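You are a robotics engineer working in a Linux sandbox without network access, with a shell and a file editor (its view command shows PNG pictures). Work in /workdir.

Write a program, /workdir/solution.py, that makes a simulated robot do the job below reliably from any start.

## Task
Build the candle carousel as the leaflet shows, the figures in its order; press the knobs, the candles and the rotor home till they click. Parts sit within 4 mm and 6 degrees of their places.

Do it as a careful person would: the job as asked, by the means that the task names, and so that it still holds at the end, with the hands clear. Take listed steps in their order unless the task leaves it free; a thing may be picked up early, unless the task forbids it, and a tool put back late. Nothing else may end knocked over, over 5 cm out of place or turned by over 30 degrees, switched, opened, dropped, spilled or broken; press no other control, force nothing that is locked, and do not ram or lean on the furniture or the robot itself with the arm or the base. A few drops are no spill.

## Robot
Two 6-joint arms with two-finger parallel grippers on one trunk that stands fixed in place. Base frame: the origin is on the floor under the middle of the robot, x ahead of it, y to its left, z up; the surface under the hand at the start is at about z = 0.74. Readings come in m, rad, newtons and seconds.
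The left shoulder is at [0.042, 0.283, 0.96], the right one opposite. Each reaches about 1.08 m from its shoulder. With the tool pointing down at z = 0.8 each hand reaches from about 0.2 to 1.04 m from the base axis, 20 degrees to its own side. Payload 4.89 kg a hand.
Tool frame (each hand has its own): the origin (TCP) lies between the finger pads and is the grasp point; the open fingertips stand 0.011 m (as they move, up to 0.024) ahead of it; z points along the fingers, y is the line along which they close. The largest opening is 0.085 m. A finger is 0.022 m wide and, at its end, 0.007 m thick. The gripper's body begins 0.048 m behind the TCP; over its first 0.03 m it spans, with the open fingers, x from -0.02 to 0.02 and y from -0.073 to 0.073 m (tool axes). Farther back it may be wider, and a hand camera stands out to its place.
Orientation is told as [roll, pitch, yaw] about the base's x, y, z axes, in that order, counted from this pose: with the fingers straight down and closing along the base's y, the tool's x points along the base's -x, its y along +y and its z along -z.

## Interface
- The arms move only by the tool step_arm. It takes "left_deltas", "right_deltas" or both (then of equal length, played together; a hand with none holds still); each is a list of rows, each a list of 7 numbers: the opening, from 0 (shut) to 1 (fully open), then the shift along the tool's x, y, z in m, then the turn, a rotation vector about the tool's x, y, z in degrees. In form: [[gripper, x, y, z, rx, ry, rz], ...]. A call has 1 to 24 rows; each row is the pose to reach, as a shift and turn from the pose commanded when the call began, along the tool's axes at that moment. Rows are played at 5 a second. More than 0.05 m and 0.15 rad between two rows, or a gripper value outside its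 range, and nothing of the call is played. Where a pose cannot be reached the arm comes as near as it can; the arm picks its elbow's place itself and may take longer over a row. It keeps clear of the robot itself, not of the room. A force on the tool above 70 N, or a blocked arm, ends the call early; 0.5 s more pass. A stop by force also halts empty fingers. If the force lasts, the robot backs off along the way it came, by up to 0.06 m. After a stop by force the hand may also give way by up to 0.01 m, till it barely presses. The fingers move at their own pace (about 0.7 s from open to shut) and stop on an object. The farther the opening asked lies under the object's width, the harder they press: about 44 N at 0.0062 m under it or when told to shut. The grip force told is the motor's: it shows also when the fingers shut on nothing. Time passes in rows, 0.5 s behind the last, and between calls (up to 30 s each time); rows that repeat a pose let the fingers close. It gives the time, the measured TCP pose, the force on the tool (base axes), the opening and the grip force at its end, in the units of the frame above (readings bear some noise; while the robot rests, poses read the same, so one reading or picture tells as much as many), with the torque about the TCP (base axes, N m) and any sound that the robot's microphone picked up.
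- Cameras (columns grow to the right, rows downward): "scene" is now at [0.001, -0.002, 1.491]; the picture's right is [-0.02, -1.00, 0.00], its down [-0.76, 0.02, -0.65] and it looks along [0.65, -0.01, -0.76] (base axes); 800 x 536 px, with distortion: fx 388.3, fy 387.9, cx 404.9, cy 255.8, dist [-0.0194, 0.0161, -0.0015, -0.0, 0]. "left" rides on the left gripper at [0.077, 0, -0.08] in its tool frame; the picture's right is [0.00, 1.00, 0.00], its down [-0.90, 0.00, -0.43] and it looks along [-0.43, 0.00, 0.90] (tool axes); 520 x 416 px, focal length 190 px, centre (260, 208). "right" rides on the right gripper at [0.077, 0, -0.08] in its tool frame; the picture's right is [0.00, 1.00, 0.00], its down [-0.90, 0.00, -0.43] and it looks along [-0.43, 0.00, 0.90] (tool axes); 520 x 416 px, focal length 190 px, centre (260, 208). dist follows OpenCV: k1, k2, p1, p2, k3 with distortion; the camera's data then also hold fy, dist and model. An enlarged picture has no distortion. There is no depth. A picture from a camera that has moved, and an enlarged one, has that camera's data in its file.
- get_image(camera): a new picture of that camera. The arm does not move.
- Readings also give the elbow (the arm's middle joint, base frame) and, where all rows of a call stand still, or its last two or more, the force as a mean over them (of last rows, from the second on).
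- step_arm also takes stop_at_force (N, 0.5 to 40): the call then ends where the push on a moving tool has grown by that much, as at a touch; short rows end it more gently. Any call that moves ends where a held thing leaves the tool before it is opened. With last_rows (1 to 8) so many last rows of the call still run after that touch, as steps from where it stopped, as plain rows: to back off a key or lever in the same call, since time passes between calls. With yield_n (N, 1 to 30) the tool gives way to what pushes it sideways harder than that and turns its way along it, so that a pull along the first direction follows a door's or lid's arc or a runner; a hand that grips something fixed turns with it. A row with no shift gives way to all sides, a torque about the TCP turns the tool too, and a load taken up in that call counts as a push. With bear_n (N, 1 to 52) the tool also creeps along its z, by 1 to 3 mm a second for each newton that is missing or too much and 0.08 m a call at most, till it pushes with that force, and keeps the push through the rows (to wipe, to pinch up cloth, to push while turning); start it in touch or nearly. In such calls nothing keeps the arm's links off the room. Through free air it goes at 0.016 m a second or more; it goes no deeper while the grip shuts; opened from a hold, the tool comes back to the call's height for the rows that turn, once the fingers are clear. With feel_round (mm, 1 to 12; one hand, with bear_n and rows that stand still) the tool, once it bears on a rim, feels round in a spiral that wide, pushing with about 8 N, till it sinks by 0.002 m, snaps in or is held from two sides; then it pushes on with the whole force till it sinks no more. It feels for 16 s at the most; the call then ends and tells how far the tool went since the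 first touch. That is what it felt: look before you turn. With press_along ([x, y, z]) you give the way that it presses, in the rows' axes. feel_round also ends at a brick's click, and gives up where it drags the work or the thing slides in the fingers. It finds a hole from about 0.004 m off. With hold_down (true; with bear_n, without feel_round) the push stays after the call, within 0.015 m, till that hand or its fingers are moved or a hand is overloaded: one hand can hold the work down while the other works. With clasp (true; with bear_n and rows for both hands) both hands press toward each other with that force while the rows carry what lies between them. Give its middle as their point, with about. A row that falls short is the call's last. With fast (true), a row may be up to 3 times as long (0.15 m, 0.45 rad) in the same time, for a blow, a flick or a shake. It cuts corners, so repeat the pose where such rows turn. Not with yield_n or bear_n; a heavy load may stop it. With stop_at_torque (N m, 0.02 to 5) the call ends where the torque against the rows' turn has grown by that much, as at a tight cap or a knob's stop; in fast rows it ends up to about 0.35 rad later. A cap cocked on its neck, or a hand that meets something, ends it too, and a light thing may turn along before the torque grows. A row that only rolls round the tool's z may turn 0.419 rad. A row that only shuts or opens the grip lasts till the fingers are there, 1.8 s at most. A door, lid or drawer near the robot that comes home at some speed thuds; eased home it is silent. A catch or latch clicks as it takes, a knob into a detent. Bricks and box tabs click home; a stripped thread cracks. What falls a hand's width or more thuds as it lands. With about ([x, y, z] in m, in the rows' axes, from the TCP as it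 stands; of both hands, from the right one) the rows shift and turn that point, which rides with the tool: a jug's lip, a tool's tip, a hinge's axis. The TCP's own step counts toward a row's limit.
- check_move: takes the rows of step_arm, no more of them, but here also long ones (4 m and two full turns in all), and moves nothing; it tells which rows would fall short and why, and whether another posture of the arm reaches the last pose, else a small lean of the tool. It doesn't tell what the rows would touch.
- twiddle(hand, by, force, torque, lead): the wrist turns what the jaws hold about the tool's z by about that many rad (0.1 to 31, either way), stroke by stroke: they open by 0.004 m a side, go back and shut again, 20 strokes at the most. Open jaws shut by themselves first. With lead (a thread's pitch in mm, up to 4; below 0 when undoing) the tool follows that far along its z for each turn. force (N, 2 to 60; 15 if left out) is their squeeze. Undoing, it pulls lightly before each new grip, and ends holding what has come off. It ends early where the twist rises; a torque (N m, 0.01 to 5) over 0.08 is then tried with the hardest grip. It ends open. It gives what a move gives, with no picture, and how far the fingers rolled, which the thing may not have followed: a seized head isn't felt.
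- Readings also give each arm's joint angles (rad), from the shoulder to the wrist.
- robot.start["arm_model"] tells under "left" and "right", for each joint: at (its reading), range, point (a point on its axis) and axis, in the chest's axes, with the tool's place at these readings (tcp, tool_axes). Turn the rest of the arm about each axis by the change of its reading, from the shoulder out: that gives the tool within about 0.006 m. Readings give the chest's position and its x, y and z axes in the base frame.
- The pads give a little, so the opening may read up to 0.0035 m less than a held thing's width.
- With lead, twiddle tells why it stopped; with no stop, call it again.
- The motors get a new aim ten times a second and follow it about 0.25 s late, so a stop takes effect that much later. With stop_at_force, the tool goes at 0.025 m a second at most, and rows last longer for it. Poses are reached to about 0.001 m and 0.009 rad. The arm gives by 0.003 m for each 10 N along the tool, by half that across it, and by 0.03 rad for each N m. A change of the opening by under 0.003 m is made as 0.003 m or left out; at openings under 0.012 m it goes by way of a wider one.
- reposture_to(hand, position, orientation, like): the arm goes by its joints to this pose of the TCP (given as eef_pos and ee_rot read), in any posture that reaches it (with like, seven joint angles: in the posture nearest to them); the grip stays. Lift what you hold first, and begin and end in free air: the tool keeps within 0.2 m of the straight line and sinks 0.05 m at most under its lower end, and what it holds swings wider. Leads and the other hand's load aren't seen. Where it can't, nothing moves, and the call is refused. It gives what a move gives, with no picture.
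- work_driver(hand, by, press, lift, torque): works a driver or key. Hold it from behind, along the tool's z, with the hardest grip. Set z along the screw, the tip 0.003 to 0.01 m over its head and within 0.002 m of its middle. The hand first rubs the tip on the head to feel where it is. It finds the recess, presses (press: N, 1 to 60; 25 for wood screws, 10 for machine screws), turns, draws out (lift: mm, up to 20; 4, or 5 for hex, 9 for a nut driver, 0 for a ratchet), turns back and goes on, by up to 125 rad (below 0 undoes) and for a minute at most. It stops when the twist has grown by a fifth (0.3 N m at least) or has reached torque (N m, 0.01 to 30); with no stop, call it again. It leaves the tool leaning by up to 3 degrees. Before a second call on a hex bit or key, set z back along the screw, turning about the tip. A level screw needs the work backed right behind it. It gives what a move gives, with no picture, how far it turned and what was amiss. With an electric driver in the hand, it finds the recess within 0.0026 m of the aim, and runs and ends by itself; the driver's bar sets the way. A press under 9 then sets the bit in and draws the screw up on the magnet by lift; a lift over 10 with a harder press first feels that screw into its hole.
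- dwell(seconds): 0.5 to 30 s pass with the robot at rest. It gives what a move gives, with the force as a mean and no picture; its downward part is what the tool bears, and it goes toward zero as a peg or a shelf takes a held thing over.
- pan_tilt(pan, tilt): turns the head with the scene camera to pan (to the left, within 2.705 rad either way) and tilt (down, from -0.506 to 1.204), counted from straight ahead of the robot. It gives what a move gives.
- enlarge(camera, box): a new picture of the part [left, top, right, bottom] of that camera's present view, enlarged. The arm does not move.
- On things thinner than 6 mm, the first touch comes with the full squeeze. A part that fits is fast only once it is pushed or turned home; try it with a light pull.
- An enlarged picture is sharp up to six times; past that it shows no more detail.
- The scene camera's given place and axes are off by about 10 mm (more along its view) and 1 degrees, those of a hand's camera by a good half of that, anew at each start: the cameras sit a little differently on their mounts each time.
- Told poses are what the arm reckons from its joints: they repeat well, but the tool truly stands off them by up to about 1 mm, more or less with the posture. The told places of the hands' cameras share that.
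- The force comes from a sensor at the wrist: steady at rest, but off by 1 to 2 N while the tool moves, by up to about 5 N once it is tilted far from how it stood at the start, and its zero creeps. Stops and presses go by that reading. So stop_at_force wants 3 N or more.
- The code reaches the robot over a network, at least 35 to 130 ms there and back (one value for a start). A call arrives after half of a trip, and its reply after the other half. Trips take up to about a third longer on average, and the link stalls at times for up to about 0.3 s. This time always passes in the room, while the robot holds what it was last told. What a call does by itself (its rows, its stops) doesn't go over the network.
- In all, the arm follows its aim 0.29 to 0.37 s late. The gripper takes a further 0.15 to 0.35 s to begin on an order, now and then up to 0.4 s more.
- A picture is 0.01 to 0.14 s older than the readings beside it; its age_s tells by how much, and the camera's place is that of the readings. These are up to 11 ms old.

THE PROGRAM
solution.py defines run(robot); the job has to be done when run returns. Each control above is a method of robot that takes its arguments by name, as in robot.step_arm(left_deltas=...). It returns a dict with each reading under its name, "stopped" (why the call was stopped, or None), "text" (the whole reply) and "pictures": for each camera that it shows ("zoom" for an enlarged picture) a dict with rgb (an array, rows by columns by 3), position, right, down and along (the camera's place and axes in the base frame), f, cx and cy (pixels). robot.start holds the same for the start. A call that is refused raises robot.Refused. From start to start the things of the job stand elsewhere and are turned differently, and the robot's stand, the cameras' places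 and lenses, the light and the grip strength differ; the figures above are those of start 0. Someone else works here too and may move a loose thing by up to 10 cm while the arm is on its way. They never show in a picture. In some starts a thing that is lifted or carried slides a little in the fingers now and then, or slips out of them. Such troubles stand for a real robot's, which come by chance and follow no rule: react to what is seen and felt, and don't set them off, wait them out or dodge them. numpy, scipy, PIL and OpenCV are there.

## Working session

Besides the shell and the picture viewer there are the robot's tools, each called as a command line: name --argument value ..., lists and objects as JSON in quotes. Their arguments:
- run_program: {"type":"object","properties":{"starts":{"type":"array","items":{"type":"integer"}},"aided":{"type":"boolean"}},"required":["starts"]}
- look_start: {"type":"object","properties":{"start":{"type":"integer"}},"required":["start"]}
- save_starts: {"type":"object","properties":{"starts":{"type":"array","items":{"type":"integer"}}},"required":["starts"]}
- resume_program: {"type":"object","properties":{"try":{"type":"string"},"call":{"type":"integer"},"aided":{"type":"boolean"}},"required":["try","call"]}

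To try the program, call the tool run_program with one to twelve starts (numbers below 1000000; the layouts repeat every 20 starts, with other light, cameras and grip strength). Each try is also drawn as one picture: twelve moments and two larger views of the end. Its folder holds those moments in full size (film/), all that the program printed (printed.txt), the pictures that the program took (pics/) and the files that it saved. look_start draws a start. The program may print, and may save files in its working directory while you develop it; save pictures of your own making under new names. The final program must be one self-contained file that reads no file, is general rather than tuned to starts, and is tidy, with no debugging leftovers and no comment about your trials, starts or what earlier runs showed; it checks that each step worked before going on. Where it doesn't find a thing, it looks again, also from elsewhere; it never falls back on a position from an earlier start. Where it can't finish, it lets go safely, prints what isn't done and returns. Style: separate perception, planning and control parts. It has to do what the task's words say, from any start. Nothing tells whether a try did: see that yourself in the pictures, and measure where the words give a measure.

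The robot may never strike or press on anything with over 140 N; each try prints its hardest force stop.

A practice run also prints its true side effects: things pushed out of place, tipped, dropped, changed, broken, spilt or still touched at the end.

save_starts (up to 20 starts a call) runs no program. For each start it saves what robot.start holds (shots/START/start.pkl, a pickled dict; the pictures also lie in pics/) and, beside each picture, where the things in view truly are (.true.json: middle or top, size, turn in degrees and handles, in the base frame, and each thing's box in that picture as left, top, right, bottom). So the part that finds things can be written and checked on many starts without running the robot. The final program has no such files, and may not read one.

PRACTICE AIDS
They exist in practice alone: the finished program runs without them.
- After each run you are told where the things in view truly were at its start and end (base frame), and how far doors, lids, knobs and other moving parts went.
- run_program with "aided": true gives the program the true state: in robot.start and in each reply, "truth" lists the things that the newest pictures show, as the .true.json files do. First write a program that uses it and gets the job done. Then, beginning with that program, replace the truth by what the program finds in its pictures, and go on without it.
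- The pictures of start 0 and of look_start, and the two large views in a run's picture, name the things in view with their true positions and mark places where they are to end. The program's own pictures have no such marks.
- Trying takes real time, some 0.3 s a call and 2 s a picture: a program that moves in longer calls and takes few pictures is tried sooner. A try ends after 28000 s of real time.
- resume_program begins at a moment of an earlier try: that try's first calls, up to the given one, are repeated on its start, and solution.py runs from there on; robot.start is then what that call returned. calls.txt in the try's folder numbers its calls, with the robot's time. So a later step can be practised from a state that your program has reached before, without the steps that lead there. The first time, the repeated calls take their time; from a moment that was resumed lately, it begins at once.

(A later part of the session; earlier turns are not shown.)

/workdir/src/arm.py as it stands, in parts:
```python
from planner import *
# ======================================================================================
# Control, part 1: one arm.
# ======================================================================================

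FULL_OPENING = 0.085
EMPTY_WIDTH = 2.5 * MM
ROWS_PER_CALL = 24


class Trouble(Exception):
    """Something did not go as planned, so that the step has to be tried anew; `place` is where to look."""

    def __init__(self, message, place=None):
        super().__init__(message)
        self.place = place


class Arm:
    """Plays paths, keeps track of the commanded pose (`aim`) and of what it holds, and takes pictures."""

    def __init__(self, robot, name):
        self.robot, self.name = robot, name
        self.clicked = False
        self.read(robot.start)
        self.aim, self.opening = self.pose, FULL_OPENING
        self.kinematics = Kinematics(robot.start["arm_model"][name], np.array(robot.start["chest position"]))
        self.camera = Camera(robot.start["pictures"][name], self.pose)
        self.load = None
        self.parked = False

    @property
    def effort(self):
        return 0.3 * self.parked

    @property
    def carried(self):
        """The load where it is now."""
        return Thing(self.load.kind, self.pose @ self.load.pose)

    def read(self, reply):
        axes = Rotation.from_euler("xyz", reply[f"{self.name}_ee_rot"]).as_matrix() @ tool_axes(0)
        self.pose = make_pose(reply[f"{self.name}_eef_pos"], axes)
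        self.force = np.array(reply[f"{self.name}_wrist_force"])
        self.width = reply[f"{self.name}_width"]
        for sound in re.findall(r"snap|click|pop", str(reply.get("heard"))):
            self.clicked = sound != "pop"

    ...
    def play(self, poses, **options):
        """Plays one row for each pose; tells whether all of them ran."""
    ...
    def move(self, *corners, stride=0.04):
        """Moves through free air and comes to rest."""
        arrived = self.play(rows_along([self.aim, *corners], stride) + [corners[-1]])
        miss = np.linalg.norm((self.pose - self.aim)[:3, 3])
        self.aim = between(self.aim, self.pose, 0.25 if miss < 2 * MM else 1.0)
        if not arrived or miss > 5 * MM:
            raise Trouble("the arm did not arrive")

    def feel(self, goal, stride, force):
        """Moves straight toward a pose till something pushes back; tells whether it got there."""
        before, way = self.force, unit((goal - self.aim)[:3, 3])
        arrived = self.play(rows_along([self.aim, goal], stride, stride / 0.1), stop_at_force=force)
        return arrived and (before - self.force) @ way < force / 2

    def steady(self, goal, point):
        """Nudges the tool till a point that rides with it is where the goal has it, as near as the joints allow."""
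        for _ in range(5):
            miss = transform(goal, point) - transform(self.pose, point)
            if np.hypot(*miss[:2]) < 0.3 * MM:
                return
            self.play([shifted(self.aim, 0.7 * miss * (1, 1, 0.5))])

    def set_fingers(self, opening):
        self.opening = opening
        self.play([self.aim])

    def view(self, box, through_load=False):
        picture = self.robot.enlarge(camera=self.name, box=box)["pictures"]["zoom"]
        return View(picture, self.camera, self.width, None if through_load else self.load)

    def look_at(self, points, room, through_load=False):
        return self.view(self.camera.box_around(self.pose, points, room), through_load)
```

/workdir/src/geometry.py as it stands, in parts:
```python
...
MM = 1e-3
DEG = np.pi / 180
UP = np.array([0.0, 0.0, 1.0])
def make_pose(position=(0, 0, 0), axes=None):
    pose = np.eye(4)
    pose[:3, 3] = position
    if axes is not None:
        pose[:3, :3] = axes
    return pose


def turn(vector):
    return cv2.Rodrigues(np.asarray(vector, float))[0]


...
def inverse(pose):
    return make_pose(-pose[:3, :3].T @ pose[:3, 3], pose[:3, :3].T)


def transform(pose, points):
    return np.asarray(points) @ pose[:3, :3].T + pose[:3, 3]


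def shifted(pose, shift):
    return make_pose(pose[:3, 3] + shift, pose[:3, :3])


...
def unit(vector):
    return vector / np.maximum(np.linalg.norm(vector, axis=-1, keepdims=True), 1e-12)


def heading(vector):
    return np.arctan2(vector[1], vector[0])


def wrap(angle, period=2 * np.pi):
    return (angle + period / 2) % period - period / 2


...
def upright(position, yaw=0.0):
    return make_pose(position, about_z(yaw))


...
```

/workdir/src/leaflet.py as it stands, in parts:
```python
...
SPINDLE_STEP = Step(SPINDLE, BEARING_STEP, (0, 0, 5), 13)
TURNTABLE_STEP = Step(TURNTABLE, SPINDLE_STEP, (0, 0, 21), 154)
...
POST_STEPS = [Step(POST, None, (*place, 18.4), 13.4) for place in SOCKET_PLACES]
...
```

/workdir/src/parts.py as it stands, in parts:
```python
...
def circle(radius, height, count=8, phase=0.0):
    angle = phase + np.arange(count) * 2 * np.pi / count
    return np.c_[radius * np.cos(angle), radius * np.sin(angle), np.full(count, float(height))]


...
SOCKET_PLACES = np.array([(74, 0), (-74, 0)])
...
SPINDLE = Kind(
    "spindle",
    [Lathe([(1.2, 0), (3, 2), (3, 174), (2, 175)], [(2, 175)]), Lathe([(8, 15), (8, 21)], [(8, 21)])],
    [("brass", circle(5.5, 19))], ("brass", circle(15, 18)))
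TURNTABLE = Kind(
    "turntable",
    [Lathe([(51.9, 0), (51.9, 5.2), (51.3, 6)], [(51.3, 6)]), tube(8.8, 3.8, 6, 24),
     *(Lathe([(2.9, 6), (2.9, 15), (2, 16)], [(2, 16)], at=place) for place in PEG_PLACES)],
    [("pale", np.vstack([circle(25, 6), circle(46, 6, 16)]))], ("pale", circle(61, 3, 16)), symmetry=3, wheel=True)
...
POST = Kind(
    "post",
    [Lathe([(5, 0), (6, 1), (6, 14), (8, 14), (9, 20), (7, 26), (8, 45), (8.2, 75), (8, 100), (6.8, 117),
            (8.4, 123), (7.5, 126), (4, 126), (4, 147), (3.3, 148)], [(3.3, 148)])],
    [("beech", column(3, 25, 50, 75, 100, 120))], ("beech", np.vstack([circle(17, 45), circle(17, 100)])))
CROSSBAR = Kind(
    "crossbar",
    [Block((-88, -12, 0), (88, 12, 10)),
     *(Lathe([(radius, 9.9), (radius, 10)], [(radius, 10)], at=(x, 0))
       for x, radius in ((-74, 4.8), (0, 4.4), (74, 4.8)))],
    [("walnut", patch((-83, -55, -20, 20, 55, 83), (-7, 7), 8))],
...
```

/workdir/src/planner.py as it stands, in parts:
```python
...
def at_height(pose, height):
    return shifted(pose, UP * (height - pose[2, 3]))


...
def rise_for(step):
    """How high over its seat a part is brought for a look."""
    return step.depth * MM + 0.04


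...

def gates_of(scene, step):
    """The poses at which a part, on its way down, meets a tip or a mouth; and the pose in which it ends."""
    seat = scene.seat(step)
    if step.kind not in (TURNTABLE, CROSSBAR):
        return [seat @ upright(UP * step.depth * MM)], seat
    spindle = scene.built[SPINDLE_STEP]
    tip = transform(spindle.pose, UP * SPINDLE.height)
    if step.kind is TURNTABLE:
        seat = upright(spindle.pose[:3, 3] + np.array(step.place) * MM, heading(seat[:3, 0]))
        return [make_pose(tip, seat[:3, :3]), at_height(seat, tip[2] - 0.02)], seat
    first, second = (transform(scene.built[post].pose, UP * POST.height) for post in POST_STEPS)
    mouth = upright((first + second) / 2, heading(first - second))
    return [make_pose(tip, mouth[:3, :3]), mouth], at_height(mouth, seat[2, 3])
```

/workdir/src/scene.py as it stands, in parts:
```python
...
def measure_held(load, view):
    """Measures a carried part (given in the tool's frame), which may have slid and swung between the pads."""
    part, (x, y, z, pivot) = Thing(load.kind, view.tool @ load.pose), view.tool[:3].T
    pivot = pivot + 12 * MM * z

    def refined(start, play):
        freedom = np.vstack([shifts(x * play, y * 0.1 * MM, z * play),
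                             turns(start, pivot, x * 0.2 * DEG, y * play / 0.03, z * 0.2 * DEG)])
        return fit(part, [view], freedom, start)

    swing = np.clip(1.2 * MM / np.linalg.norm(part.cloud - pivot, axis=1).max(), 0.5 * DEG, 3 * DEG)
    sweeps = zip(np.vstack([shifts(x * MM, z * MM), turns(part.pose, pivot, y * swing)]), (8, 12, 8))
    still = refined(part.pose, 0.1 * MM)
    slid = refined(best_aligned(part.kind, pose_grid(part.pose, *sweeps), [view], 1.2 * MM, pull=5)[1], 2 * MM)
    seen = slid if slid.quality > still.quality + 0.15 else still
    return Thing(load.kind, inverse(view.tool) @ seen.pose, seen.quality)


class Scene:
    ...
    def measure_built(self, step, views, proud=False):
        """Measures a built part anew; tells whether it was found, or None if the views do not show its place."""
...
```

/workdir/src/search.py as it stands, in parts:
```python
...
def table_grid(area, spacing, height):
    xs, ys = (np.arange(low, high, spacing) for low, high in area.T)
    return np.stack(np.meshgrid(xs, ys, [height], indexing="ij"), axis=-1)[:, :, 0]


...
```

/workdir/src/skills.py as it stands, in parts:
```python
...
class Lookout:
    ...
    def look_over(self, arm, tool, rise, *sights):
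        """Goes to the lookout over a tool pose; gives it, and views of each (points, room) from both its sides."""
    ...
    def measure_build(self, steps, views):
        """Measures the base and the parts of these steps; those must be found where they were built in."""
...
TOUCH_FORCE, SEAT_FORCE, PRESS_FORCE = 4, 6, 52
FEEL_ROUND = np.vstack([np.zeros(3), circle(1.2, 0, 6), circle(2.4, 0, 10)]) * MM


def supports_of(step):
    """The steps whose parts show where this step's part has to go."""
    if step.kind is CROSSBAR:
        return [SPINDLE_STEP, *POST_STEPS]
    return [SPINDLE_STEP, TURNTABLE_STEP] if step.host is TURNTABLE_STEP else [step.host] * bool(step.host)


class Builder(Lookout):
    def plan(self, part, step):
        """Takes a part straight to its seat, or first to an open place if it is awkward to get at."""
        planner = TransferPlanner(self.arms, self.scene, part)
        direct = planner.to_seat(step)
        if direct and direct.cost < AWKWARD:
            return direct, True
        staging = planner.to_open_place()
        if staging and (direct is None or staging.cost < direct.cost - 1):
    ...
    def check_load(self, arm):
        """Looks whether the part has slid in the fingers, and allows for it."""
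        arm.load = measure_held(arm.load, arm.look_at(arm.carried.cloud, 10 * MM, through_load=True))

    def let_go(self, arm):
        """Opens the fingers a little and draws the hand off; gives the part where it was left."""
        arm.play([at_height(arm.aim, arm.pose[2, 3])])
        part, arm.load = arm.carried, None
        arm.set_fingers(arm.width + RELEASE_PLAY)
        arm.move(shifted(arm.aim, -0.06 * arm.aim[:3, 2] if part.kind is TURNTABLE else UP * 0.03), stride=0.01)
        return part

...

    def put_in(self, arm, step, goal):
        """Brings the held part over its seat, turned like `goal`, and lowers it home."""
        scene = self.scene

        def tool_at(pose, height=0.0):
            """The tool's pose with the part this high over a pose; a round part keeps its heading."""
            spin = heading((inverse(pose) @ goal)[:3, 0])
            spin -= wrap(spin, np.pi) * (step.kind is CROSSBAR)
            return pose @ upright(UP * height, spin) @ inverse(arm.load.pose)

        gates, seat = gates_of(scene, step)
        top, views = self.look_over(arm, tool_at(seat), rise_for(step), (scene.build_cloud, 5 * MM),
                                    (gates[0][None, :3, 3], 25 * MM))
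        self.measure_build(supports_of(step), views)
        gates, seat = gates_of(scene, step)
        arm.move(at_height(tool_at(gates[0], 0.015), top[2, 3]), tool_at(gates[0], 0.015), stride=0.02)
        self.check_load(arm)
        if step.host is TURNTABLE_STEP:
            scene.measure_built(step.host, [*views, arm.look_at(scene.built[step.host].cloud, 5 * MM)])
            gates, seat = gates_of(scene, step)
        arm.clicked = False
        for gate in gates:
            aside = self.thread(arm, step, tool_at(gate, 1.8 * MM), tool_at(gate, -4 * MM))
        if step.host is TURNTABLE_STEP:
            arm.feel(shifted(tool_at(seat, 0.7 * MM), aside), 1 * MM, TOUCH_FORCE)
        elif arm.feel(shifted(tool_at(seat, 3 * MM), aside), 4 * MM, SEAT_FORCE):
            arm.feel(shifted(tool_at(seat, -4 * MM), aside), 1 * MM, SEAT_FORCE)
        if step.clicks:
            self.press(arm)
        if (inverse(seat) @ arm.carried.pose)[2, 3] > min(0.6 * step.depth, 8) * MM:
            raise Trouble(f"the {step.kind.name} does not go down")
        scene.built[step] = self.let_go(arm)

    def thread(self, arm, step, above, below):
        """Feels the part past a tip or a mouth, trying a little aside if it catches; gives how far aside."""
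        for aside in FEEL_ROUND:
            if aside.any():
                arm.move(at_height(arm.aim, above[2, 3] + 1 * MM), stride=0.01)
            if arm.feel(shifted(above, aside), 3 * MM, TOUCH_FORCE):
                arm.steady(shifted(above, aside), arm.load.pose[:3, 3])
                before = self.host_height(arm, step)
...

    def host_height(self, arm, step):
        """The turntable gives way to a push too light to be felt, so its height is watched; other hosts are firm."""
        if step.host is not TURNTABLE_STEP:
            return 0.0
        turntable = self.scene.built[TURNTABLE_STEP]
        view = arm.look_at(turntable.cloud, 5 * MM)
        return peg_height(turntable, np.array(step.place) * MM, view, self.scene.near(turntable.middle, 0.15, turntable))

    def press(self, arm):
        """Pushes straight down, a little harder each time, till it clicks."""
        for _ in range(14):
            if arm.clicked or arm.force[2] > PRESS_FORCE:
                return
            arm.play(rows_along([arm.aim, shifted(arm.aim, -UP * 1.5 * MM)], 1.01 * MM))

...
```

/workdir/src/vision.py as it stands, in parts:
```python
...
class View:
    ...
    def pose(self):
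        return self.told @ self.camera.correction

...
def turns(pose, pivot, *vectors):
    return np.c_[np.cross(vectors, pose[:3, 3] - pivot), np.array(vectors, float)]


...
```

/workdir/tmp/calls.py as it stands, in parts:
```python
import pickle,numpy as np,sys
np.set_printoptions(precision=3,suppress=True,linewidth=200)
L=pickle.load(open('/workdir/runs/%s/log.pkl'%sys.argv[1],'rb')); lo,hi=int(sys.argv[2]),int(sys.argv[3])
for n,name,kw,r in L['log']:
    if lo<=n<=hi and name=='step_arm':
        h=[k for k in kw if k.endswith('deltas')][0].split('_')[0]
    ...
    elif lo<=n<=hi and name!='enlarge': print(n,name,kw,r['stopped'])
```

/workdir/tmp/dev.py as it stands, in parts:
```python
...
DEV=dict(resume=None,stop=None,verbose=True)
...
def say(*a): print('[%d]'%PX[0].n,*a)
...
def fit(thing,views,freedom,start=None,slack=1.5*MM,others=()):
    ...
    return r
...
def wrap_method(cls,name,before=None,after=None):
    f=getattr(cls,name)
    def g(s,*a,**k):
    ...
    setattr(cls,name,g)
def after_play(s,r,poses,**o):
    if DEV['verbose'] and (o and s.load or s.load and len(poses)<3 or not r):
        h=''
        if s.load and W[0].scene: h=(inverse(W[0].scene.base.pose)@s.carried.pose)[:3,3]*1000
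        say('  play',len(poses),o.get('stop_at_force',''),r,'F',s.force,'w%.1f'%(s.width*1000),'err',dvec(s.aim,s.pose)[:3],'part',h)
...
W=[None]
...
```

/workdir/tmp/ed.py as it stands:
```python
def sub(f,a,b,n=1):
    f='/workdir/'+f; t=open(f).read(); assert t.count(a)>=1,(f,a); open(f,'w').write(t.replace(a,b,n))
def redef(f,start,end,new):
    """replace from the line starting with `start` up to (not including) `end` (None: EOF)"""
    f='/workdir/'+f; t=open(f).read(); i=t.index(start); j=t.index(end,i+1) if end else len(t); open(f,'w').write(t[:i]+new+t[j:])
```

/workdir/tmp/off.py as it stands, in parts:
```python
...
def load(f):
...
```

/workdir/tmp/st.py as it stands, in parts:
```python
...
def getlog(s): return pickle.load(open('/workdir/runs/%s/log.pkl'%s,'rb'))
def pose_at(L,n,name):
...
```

run_program --starts '[6,9]'

```text
start 6: the program ran to its end; ended at 152 s after 83 calls; force stops 0; side effects: none; picture: runs/020_start6/film.png
truly, at the start (base frame, m): carousel base middle [0.495, -0.097, 0.756], turned 1.0 degrees; spindle bearing middle [0.674, -0.152, 0.749], turned -130.0 degrees; carousel spindle middle [0.774, -0.296, 0.832], turned 96.0 degrees; carousel turntable middle [0.52, 0.137, 0.752], turned -52.0 degrees; wooden fir middle [0.635, -0.205, 0.766], turned 148.0 degrees; wooden snowman middle [0.853, -0.379, 0.763], turned 61.0 degrees; wooden gnome middle [0.931, -0.341, 0.766], turned -23.0 degrees; carousel post middle [0.766, -0.227, 0.819], turned 96.0 degrees; carousel post middle [0.781, -0.365, 0.819], turned 96.0 degrees; carousel crossbar middle [0.715, -0.054, 0.745], turned 5.0 degrees; post knob middle [0.626, -0.304, 0.749], turned 21.0 degrees; post knob middle [0.717, -0.165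, 0.749], turned 109.0 degrees; carousel rotor middle [0.759, 0.093, 0.761], turned 90.0 degrees; carousel candle middle [0.715, -0.233, 0.778], turned 96.0 degrees; carousel candle middle [0.72, -0.279, 0.778], turned 96.0 degrees; carousel candle middle [0.725, -0.324, 0.778], turned 96.0 degrees
truly, at the end (base frame, m): carousel base middle [0.49, -0.088, 0.756], turned 0.0 degrees; spindle bearing middle [0.49, -0.087, 0.767], turned -128.0 degrees; carousel spindle middle [0.774, -0.296, 0.832], turned 96.0 degrees; carousel turntable middle [0.52, 0.137, 0.752], turned -52.0 degrees; wooden fir middle [0.635, -0.205, 0.766], turned 148.0 degrees; wooden snowman middle [0.853, -0.379, 0.763], turned 61.0 degrees; wooden gnome middle [0.931, -0.341, 0.766], turned -23.0 degrees; carousel post middle [0.766, -0.227, 0.819], turned 96.0 degrees; carousel post middle [0.781, -0.365, 0.819], turned 96.0 degrees; carousel crossbar middle [0.715, -0.054, 0.745], turned 5.0 degrees; post knob middle [0.626, -0.304, 0.749], turned 21.0 degrees; post knob middle [0.717, -0.165, 0.749], turned 109.0 degrees; carousel rotor middle [0.759, 0.093, 0.761], turned 90.0 degrees; carousel candle middle [0.715, -0.233, 0.778], turned 96.0 degrees; carousel candle middle [0.72, -0.279, 0.778], turned 96.0 degrees; carousel candle middle [0.725, -0.324, 0.778], turned 96.0 degrees
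Trouble the arm did not arrive
    raise Trouble("the arm did not arrive")
<run_path>.Trouble: the arm did not arrive

real 145 s, calls 83

start 9: the program ran to its end; ended at 375 s after 231 calls; force stops 0; side effects: py bridge is still touched; picture: runs/020_start9/film.png
truly, at the start (base frame, m): carousel base middle [0.669, 0.036, 0.756], turned -94.0 degrees; spindle bearing middle [0.663, -0.143, 0.749], turned -178.0 degrees; carousel spindle middle [0.79, -0.235, 0.832], turned 89.0 degrees; carousel turntable middle [0.61, 0.234, 0.752], turned -113.0 degrees; wooden fir middle [0.861, -0.381, 0.766], turned 135.0 degrees; wooden snowman middle [0.614, -0.143, 0.763], turned -136.0 degrees; wooden gnome middle [0.604, -0.258, 0.766], turned -84.0 degrees; carousel post middle [0.791, -0.166, 0.819], turned 89.0 degrees; carousel post middle [0.788, -0.304, 0.819], turned 89.0 degrees; carousel crossbar middle [0.83, -0.036, 0.745], turned -85.0 degrees; post knob middle [0.582, -0.193, 0.749], turned -41.0 degrees; post knob middle [0.521, 0.034, 0.749], turned 154.0 degrees; carousel rotor middle [0.78, 0.235, 0.761], turned 90.0 degrees; carousel candle middle [0.739, -0.164, 0.778], turned 89.0 degrees; carousel candle middle [0.738, -0.21, 0.778], turned 89.0 degrees; carousel candle middle [0.737, -0.256, 0.778], turned 89.0 degrees
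truly, at the end (base frame, m): carousel base middle [0.668, 0.036, 0.756], turned -94.0 degrees; spindle bearing middle [0.669, 0.036, 0.767], turned 178.0 degrees; carousel spindle middle [0.669, 0.037, 0.85], turned 85.0 degrees; carousel turntable middle [0.61, 0.234, 0.752], turned -113.0 degrees; wooden fir middle [0.861, -0.381, 0.766], turned 135.0 degrees; wooden snowman middle [0.614, -0.143, 0.763], turned -136.0 degrees; wooden gnome middle [0.604, -0.258, 0.766], turned -84.0 degrees; carousel post middle [0.664, -0.038, 0.832], turned 87.0 degrees; carousel post middle [0.673, 0.111, 0.832], turned 86.0 degrees; carousel crossbar middle [0.67, 0.038, 0.9], turned -93.0 degrees; post knob middle [0.582, -0.193, 0.749], turned -41.0 degrees; post knob middle [0.521, 0.034, 0.749], turned 154.0 degrees; carousel rotor middle [0.78, 0.235, 0.761], turned 90.0 degrees; carousel candle middle [0.739, -0.164, 0.778], turned 89.0 degrees; carousel candle middle [0.738, -0.21, 0.778], turned 89.0 degrees; carousel candle middle [0.737, -0.256, 0.778], turned 89.0 degrees
Trouble the crossbar does not go down
    raise Trouble(f"the {step.kind.name} does not go down")
<run_path>.Trouble: the crossbar does not go down

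real 380 s, calls 231
```

```bash
cd /workdir; for k in 6 9; do grep "STEP\|FEEL\|!\|no block\|^at\|play . 6\|play 1 4\|play 2 8" runs/020_start$k/full.txt | cut -c1-330; done; python tmp/calls.py 020_start6 78 90 | cut -c1-140
```

```text
[57] STEP 0 bearing 
[77]   play 1 4 False F [-0.6 -0.2  0.6] w20.1 err [-0.  -0.7 -0. ] part [ 1.3  0.4 23.5]
[78]   ! the left tool went since the first touch: [-0.0068, 0.0082, -0.0053]
[78]   FEEL bearing [-7.2  7.7 -5.4 -0.2  0.6  0.8] dt 14.3
[80]   play 1 6 True F [-3.5 -3.9  3.6] w19.6 err [ 1.2  2.  -3.5] part [-4.6 10.3 17.9]
[59] STEP 0 bearing 
[79]   play 1 4 False F [-0.1  0.2  1.8] w20.0 err [ 0.7 -0.4 -0. ] part [ 1.  -2.  24.6]
[80]   ! the left tool went since the first touch: [-0.0018, -0.0003, -0.0059] | stopped in row 2 (left hand): it sank and bears again, or is held from two sides; the commanded pose is now the measured one
[80]   FEEL bearing [-1.7 -0.5 -5.9 -0.1  0.   0. ] dt 4.8
[82]   play 1 6 True F [0.1 0.1 0.3] w20.0 err [ 0.1  0.2 -0.7] part [ 0.5 -0.5 20.7]
[83]   play 7 6 False F [-0.1  0.4  1.3] w20.0 err [ 0.  -0.2  0. ] part [ 0.1 -0.4 18.6]
at [  0.3  -0.6   0.1  -0.    0.1 -90.2]
[92] STEP 1 spindle 
[112]   play 1 4 True F [1.4 1.9 1.9] w5.9 err [-0.  -0.8  0.4] part [ 1.2 -2.1 32.8]
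[112]   no block
[113]   play 2 6 True F [0.9 2.1 1.8] w5.9 err [-0.1 -0.7  0.5] part [ 1.2 -1.7 26.9]
[114]   play 8 6 False F [0.9 1.9 3. ] w5.9 err [-0.3 -0.   0. ] part [ 1.6 -1.8 22.8]
at [ 0.5  0.1 -0.2  0.1 -0.1 90.1]
[123] STEP 6 post 
[146]   play 1 4 False F [ 0.7 -0.1  0. ] w15.9 err [-0.4  0.4  0. ] part [75.1 -0.9 32.2]
[147]   ! the right tool went since the first touch: [-0.0016, -0.0029, -0.0143] | stopped in row 2 (right hand): it sank and bears again, or is held from two sides; the commanded pose is now the measured one
[147]   FEEL post [ -1.6  -3.  -14.5   0.4  -0.5   0. ] dt 7.3
[149]   play 1 6 True F [ 0.4 -0.2 -1.1] w15.9 err [-0.1  0.1 -0.1] part [72.9  0.6 21.3]
[150]   play 7 6 False F [ 0.1 -0.1  0.1] w15.9 err [ 0.1  0.2 -0. ] part [73.   0.4 17.8]
at [-0.2  0.3  0.3  0.1 -0.  -0.4]
[159] STEP 7 post 
[180]   play 1 4 False F [ 0.3 -0.3 -0.3] w15.9 err [ 0.2  0.3 -0. ] part [-72.1  -2.   32.5]
[181]   ! the right tool went since the first touch: [-0.0042, -0.0014, -0.0145] | stopped in row 2 (right hand): it sank and bears again, or is held from two sides; the commanded pose is now the measured one
[181]   FEEL post [ -4.1  -1.4 -14.5  -1.3   0.1   0.1] dt 12.2
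[183]   play 1 6 True F [ 0.3 -1.4 -1.2] w15.9 err [ 0.  -0.5 -0.4] part [-75.1   2.   21. ]
[184]   play 7 6 False F [ 0.5 -0.7  0.2] w15.9 err [ 0.4 -0.4 -0. ] part [-74.8   1.7  18. ]
at [-0.3  0.3  0.3  0.6  0.3  0.1]
[193] STEP 8 crossbar 
[213]   play 1 4 True F [ 0.9 -0.9 -1. ] w24.0 err [ 0.3 -0.2 -0.4] part [  1.3  -2.7 194. ]
[213]   no block
[215]   play 1 4 False F [ 0.7 -0.6  0. ] w24.0 err [0.3 0.  0. ] part [  1.   -2.  165.8]
[216]   ! the right tool went since the first touch: [0.0008, 0.0013, 0.0]
[216]   FEEL crossbar [ 0.6  1.4  0.3 -0.  -0.4 -0.2] dt 17.3
[221]   play 1 4 True F [ 0.8 -0.5 -1.1] w24.0 err [-0.2  0.5 -0.6] part [  0.1  -1.3 167.6]
[227]   play 1 4 True F [ 1.  -0.8  2.3] w24.0 err [-0.6  0.1  0.3] part [ -0.4  -0.9 162.7]
[229]   play 1 4 True F [ 0.8 -1.  -1.2] w24.0 err [ 0.3 -0.   0.3] part [  0.7  -1.2 168.5]
[230]   play 1 4 True F [ 1.  -0.6  0.2] w24.0 err [-0.1  0.1  0.3] part [  0.8  -0.7 162.7]
[231]   play 4 6 False F [ 1.2 -1.  -0.5] w24.0 err [0.1 0.1 0. ] part [  0.8  -1.  154.7]
78 left 2 t145.4 [ 0.489 -0.089  0.789] [-0.2  0.8  1.2] F [-6.7 -6.7  9.3] w19.6 last [0. 0. 0. 0. 0. 0. 0.] 
79 left 1 t146.3 [ 0.489 -0.089  0.789] [-0.2  0.8  1.2] F [-6.8 -6.5  9.6] w19.6 last [0. 0. 0. 0. 0. 0. 0.] 
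80 left 1 t147.2 [ 0.49  -0.087  0.789] [0.2 0.2 0.4] F [-3.5 -3.9  3.6] w19.6 last [ 0.     0.    -0.    -0.003 -0.367 -0.736  0.731] 
81 left 1 t148.1 [ 0.49  -0.087  0.789] [0.3 0.3 0.4] F [-5.1 -1.  10.2] w19.6 last [ 0.    -0.    -0.     0.004  0.     0.     0.   ] 
82 left 1 t150.0 [ 0.49  -0.087  0.789] [0.2 0.3 0.4] F [-0.2 -0.4  0.1] w26.4 last [0.313 0.    0.    0.    0.    0.    0.   ] 
83 left 5 t151.7 [ 0.491 -0.086  0.815] [ 0.7 -0.3  0.4] F [ 0.  -0.2 -0.1] w26.4 last [ 0.313  0.     0.    -0.03   0.     0.     0.   ] 
```

```bash
cd /workdir; cat > tmp/q4.py <<'EOF'
exec(open('/workdir/tmp/st.py').read())
np.set_printoptions(precision=2)
L=getlog(sys.argv[1]); lo,hi=int(sys.argv[2]),int(sys.argv[3])
for n,name,kw,r in L['log']:
    if lo<=n<=hi and name=='step_arm':
        h=[k for k in kw if k.endswith('deltas')][0].split('_')[0]; T=pose_at(L,n,h)
        print(n,np.round(T[:3,3]*1000,1),kw.get('stop_at_force',' '),'S' if r['stopped'] else ' ','F',np.array(r[h+'_wrist_force']),'Mtool',np.array(r[h+'_moment'])@T[:3,:3],r[h+'_grip_force'])
EOF
python tmp/q4.py 020_start9 211 231; python tmp/q4.py 018_start9 223 244 | grep " 4 "
```

```text
212 [671.3  40.2 967.8] 4   F [ 0.8 -0.6 -0.5] Mtool [ 0.08  0.06 -0.02] 41.1
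213 [671.5  40.2 961.5] 4   F [ 0.9 -0.9 -1. ] Mtool [ 0.09  0.06 -0.03] 40.9
214 [670.7  40.3 935.6] 4   F [ 0.7 -0.9 -0.8] Mtool [ 0.09  0.07 -0.02] 41.0
215 [670.8  40.  933.3] 4 S F [ 0.7 -0.6  0. ] Mtool [ 0.09  0.03 -0.01] 40.7
216 [671.4  41.4 933.6]     F [ 0.7 -0.8  7. ] Mtool [ 0.13  0.   -0.01] 41.1
217 [671.3  41.5 933.6]     F [ 0.7 -0.6  6.8] Mtool [ 0.13 -0.06 -0.01] 41.0
218 [671.6  40.6 933.5]     F [ 0.5 -0.7  1.7] Mtool [ 0.08  0.   -0.01] 41.1
219 [669.4  39.4 935. ] 4   F [ 1.1 -0.8 -1.2] Mtool [ 0.12  0.05 -0.01] 41.0
220 [669.4  38.6 935.9]     F [ 1.1 -0.6 -0.7] Mtool [ 0.14  0.04 -0.01] 40.1
221 [670.1  39.3 935.1] 4   F [ 0.8 -0.5 -1.1] Mtool [ 0.09  0.01 -0.  ] 40.8
222 [670.1  39.2 935.3]     F [ 0.8 -0.8 -1.1] Mtool [ 0.08  0.05 -0.01] 40.6
223 [670.1  39.2 935.3]     F [ 0.7 -0.6 -1. ] Mtool [ 0.07  0.02 -0.01] 40.8
224 [670.2  38.3 936.2]     F [ 0.7 -0.7 -0.9] Mtool [ 0.06  0.04 -0.01] 39.9
225 [671.   39.1 935.4]     F [ 0.8 -0.5 -1.1] Mtool [ 0.06 -0.   -0.03] 40.5
226 [671.   39.  935.1]     F [ 0.7 -0.8 -1.1] Mtool [ 0.05  0.04 -0.01] 40.6
227 [669.7  38.9 930.2] 4   F [ 1.  -0.8  2.3] Mtool [ 0.14 -0.12 -0.01] 40.9
228 [669.9  39.1 936.1]     F [ 0.7 -0.7 -1.5] Mtool [ 0.07  0.03 -0.01] 40.5
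229 [670.   39.8 936. ] 4   F [ 0.8 -1.  -1.2] Mtool [ 0.1   0.06 -0.01] 40.5
230 [669.6  39.9 930.2] 4   F [ 1.  -0.6  0.2] Mtool [ 0.12 -0.07 -0.02] 40.8
231 [669.8  39.9 922.2] 6 S F [ 1.2 -1.  -0.5] Mtool [ 0.14  0.1  -0.01] 41.0
225 [670.   40.2 931.7] 4   F [ 0.8 -0.7  1.7] Mtool [ 0.09  0.22 -0.02] 41.1
227 [670.8  40.  936.5] 4   F [ 0.8 -0.8 -0.5] Mtool [ 0.08  0.02 -0.01] 41.1
229 [671.2  40.2 934. ] 4 S F [ 0.8 -1.   0.1] Mtool [ 0.09  0.07 -0.03] 41.3
231 [671.1  41.2 935.8] 4   F [ 0.9 -0.8 -1.2] Mtool [ 0.12  0.04 -0.01] 41.1
235 [670.6  41.7 933.9] 4 S F [ 1.3 -0.4 -0.2] Mtool [ 0.15 -0.02 -0.01] 40.6
237 [669.4  41.4 936.5] 4   F [ 1.  -0.6 -1.2] Mtool [ 0.11  0.01 -0.03] 41.2
239 [669.3  41.1 934.1] 4 S F [ 1.1 -0.7  0.3] Mtool [ 0.12 -0.03 -0.02] 40.7
241 [668.6  40.4 936.6] 4   F [ 0.7 -0.3 -0.9] Mtool [ 0.07 -0.02 -0.01] 41.0
242 [668.4  40.5 931.2] 4   F [ 1.1 -0.5  1.7] Mtool [ 0.11 -0.2  -0.02] 41.0
244 [669.4  39.4 935.9] 4   F [ 0.9 -0.3 -1.5] Mtool [ 0.1  -0.03 -0.02] 40.4
```

```bash
cd /workdir; cat > tmp/e.py <<'EOF'
exec(open('/workdir/tmp/ed.py').read())
redef('src/planner.py','def gates_of(',None,'''# ======================================================================================
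# Planning, part 4: the way down onto a seat.
# ======================================================================================

CROSSBAR_DIP = 2.5 * DEG


def gates_of(scene, step):
    """Where a part meets a tip or a mouth on its way down, as (pose, its own point there); and where it ends.

    The crossbar comes down aslant, so that it meets one post after the other.
    """
    seat, foot = scene.seat(step), np.zeros(3)
    if step.kind not in (TURNTABLE, CROSSBAR):
        return [(seat @ upright(UP * step.depth * MM), foot)], seat
    spindle = scene.built[SPINDLE_STEP]
    tip = transform(spindle.pose, UP * SPINDLE.height)
    if step.kind is TURNTABLE:
        seat = upright(spindle.pose[:3, 3] + np.array(step.place) * MM, heading(seat[:3, 0]))
        return [(make_pose(tip, seat[:3, :3]), foot), (at_height(seat, tip[2] - 0.02), foot)], seat
    first, second = (transform(scene.built[post].pose, UP * POST.height) for post in POST_STEPS)
    seat = at_height(upright((first + second) / 2, heading(first - second)), seat[2, 3])
    aslant, holes = seat[:3, :3] @ turn([0, CROSSBAR_DIP, 0]), np.c_[SOCKET_PLACES, (0, 0)] * MM
    return [(make_pose(top - aslant @ hole, aslant), hole) for top, hole in zip((tip, first, second), (foot, *holes))], seat


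class HoleSearch:
    """Where to aim next, given where a hole was expected and the spots at which a part did not go in."""

    SPOTS = table_grid(np.array([(-4, -4), (4.1, 4.1)]) * MM, 0.25 * MM, 0).reshape(-1, 3)

    def __init__(self, expected):
        self.spots = self.SPOTS + expected
        self.odds = np.exp(-np.linalg.norm(self.SPOTS, axis=1) / MM)

    def caught_from(self, spots):
        return np.exp(-(np.linalg.norm((spots[..., None, :] - self.spots)[..., :2], axis=-1) / (0.85 * MM)) ** 4)

    def rule_out(self, spot):
        self.odds *= 1 - 0.9 * self.caught_from(spot)

    def best_spot(self):
        return self.spots[np.argmax(self.caught_from(self.spots) @ self.odds)]
''')
redef('src/arm.py','    def steady(','    def set_fingers(','''    def steady(self, goal, point):
        """Nudges the tool so that a point that rides with it comes nearer to where the goal has it."""
        for _ in range(2):
            miss = transform(goal, point) - transform(self.pose, point)
            if np.hypot(*miss[:2]) > 0.45 * MM:
                self.play([shifted(self.aim, 0.8 * miss * (1, 1, 0.5))])

    def sink(self, way, steps):
        """Goes on in small steps, and stops after the first that meets a light push; tells whether none did."""
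        before = self.force
        for _ in range(steps):
            self.play([shifted(self.aim, way / steps)])
            if (before - self.force) @ unit(way) > LIGHT_PUSH:
                return False
        return True

''')
sub('src/arm.py','ROWS_PER_CALL = 24\n','ROWS_PER_CALL = 24\nLIGHT_PUSH = 1.4\n')
redef('src/skills.py','    def put_in(','    def host_height(','''    def put_in(self, arm, step, goal):
        """Brings the held part over its seat, turned like `goal`, and lowers it home."""
        scene = self.scene
        gates, seat = gates_of(scene, step)
        top, views = self.look_over(arm, tool_for(arm, seat, goal), rise_for(step), (scene.build_cloud, 5 * MM),
                                    (transform(*gates[0])[None], 25 * MM))
        self.measure_build(supports_of(step), views)
        near = tool_for(arm, gates_of(scene, step)[0][0][0], goal, 0.015)
        arm.move(at_height(near, top[2, 3]), near, stride=0.02)
        self.check_load(arm)
        if step.host is TURNTABLE_STEP:
            scene.measure_built(step.host, [*views, arm.look_at(scene.built[step.host].cloud, 5 * MM)])
        gates, seat = gates_of(scene, step)
        arm.clicked, aside = False, np.zeros(3)
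        for gate, point in gates:
            aside = self.thread(arm, step, goal, gate, point, aside)
        seat = shifted(seat, aside)
        if step.host is TURNTABLE_STEP:
            arm.feel(tool_for(arm, seat, goal, 0.7 * MM), 1 * MM, TOUCH_FORCE)
        elif arm.feel(tool_for(arm, seat, goal, 3 * MM), 3 * MM, SEAT_FORCE):
            arm.feel(tool_for(arm, seat, goal, -4 * MM), 1 * MM, SEAT_FORCE)
        if step.clicks:
            self.press(arm)
        if (inverse(seat) @ arm.carried.pose)[2, 3] > min(0.6 * step.depth, 8) * MM:
            raise Trouble(f"the {step.kind.name} does not go down")
        scene.built[step] = self.let_go(arm)

    def thread(self, arm, step, goal, gate, point, expected):
        """Feels a point of the part past a tip or a mouth, trying aside if it catches; gives how far aside."""
        search = HoleSearch(expected)
        for _ in range(HOPS):
            aside = search.best_spot()
            above = tool_for(arm, shifted(gate, aside), goal, HOVER)
            if arm.feel(above, 3 * MM, TOUCH_FORCE):
                arm.steady(above, transform(arm.load.pose, point))
                before = self.host_height(arm, step)
                if arm.sink(-gate[:3, 2] * (HOVER + 3.5 * MM), 4) and before - self.host_height(arm, step) < 2 * MM:
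                    return aside
            search.rule_out(transform(arm.carried.pose, point) - transform(gate, point))
            arm.play([at_height(arm.aim, above[2, 3] + 0.5 * MM)])
            if step.kind is CROSSBAR:
                self.check_load(arm)
        raise Trouble(f"the {step.kind.name} does not go in")

''')
sub('src/skills.py','''FEEL_ROUND = np.vstack([np.zeros(3), circle(1.2, 0, 6), circle(2.4, 0, 10)]) * MM
''','''HOVER, HOPS = 2.5 * MM, 16
''')
sub('src/skills.py','''class Builder(Lookout):''','''def tool_for(arm, pose, goal, height=0.0):
    """The tool's pose with its load this high over a pose, and turned about its axis to be most like `goal`."""
    spin = heading((inverse(pose) @ goal)[:3, 0])
    if arm.load.kind is CROSSBAR:
        spin -= wrap(spin, np.pi)
    return pose @ upright(UP * height, spin) @ inverse(arm.load.pose)


class Builder(Lookout):''')
sub('src/scene.py','''    seen = slid if slid.quality > still.quality + 0.15 else still''','''    seen = slid if slid.quality > still.quality + 0.15 else still
    if load.kind is CROSSBAR:
        seen = fit(seen, [view], turns(seen.pose, pivot, y * 2 * DEG))''')
sub('tmp/dev.py',"""def after_play(s,r,poses,**o):
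    if DEV['verbose'] and (o and s.load or s.load and len(poses)<3 or not r):""","""def where(s): return (inverse(W[0].scene.base.pose)@s.carried.pose)[:3,3]*1000
wrap_method(Arm,'sink',after=lambda s,r,*a:say('  sink',r,'F',s.force,'part',where(s)))
def after_play(s,r,poses,**o):
    if DEV['verbose'] and s.load and (sys._getframe(2).f_code.co_name=='press' or o.get('stop_at_force')==6 or not r):""")
EOF
python tmp/e.py; ./mk "DEV['only']=[0,1,6,7,8,9,10,11,12,15]; DEV['keys']=('Trouble','Error','NOT')"; sed -n '/def thread/,/def press/p' src/skills.py | head -5
```

```text
2196 lines
    def thread(self, arm, step, goal, gate, point, expected):
        """Feels a point of the part past a tip or a mouth, trying aside if it catches; gives how far aside."""
        search = HoleSearch(expected)
        for _ in range(HOPS):
            aside = search.best_spot()
```

run_program --starts '[6,9]'

```text
start 6: the program ran to its end; ended at 375 s after 276 calls; force stops 0; side effects: py knob1 is still touched; picture: runs/021_start6/film.png
truly, at the start (base frame, m): carousel base middle [0.495, -0.097, 0.756], turned 1.0 degrees; spindle bearing middle [0.674, -0.152, 0.749], turned -130.0 degrees; carousel spindle middle [0.774, -0.296, 0.832], turned 96.0 degrees; carousel turntable middle [0.52, 0.137, 0.752], turned -52.0 degrees; wooden fir middle [0.635, -0.205, 0.766], turned 148.0 degrees; wooden snowman middle [0.853, -0.379, 0.763], turned 61.0 degrees; wooden gnome middle [0.931, -0.341, 0.766], turned -23.0 degrees; carousel post middle [0.766, -0.227, 0.819], turned 96.0 degrees; carousel post middle [0.781, -0.365, 0.819], turned 96.0 degrees; carousel crossbar middle [0.715, -0.054, 0.745], turned 5.0 degrees; post knob middle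 [0.626, -0.304, 0.749], turned 21.0 degrees; post knob middle [0.717, -0.165, 0.749], turned 109.0 degrees; carousel rotor middle [0.759, 0.093, 0.761], turned 90.0 degrees; carousel candle middle [0.715, -0.233, 0.778], turned 96.0 degrees; carousel candle middle [0.72, -0.279, 0.778], turned 96.0 degrees; carousel candle middle [0.725, -0.324, 0.778], turned 96.0 degrees
truly, at the end (base frame, m): carousel base middle [0.495, -0.097, 0.756], turned 1.0 degrees; spindle bearing middle [0.495, -0.098, 0.767], turned -129.0 degrees; carousel spindle middle [0.495, -0.097, 0.85], turned 91.0 degrees; carousel turntable middle [0.52, 0.137, 0.752], turned -52.0 degrees; wooden fir middle [0.635, -0.205, 0.766], turned 148.0 degrees; wooden snowman middle [0.853, -0.379, 0.763], turned 61.0 degrees; wooden gnome middle [0.931, -0.341, 0.766], turned -23.0 degrees; carousel post middle [0.421, -0.098, 0.832], turned 91.0 degrees; carousel post middle [0.569, -0.096, 0.832], turned 91.0 degrees; carousel crossbar middle [0.495, -0.096, 0.888], turned 1.0 degrees; post knob middle [0.626, -0.304, 0.749], turned 21.0 degrees; post knob middle [0.718, -0.165, 0.774], turned -164.0 degrees; carousel rotor middle [0.759, 0.093, 0.761], turned 90.0 degrees; carousel candle middle [0.715, -0.233, 0.778], turned 96.0 degrees; carousel candle middle [0.72, -0.279, 0.778], turned 96.0 degrees; carousel candle middle [0.725, -0.325, 0.778], turned 96.0 degrees
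Trouble there is no room to look
    raise Trouble("there is no room to look")
<run_path>.Trouble: there is no room to look

real 351 s, calls 276

start 9: the program ran to its end; ended at 646 s after 489 calls; force stops 0; side effects: py fan is still touched; picture: runs/021_start9/film.png
truly, at the start (base frame, m): carousel base middle [0.669, 0.036, 0.756], turned -94.0 degrees; spindle bearing middle [0.663, -0.143, 0.749], turned -178.0 degrees; carousel spindle middle [0.79, -0.235, 0.832], turned 89.0 degrees; carousel turntable middle [0.61, 0.234, 0.752], turned -113.0 degrees; wooden fir middle [0.861, -0.381, 0.766], turned 135.0 degrees; wooden snowman middle [0.614, -0.143, 0.763], turned -136.0 degrees; wooden gnome middle [0.604, -0.258, 0.766], turned -84.0 degrees; carousel post middle [0.791, -0.166, 0.819], turned 89.0 degrees; carousel post middle [0.788, -0.304, 0.819], turned 89.0 degrees; carousel crossbar middle [0.83, -0.036, 0.745], turned -85.0 degrees; post knob middle [0.582, -0.193, 0.749], turned -41.0 degrees; post knob middle [0.521, 0.034, 0.749], turned 154.0 degrees; carousel rotor middle [0.78, 0.235, 0.761], turned 90.0 degrees; carousel candle middle [0.739, -0.164, 0.778], turned 89.0 degrees; carousel candle middle [0.738, -0.21, 0.778], turned 89.0 degrees; carousel candle middle [0.737, -0.256, 0.778], turned 89.0 degrees
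truly, at the end (base frame, m): carousel base middle [0.669, 0.036, 0.756], turned -94.0 degrees; spindle bearing middle [0.669, 0.036, 0.767], turned 179.0 degrees; carousel spindle middle [0.669, 0.036, 0.85], turned 85.0 degrees; carousel turntable middle [0.61, 0.234, 0.752], turned -113.0 degrees; wooden fir middle [0.861, -0.381, 0.766], turned 135.0 degrees; wooden snowman middle [0.614, -0.143, 0.763], turned -136.0 degrees; wooden gnome middle [0.604, -0.258, 0.766], turned -84.0 degrees; carousel post middle [0.664, -0.037, 0.832], turned 88.0 degrees; carousel post middle [0.674, 0.11, 0.832], turned 86.0 degrees; carousel crossbar middle [0.67, 0.037, 0.888], turned -94.0 degrees; post knob middle [0.663, -0.037, 0.907], turned -179.0 degrees; post knob middle [0.674, 0.11, 0.906], turned -166.0 degrees; carousel rotor middle [0.702, 0.034, 0.997], turned 86.0 degrees; carousel candle middle [0.739, -0.165, 0.778], turned 89.0 degrees; carousel candle middle [0.738, -0.21, 0.778], turned 89.0 degrees; carousel candle middle [0.603, -0.012, 0.791], turned 117.0 degrees
Trouble the spindle is not where it was put
    raise Trouble(f"the {step.kind.name} is not where it was put", self.scene.base.middle)
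<run_path>.Trouble: the spindle is not where it was put

real 632 s, calls 489
```

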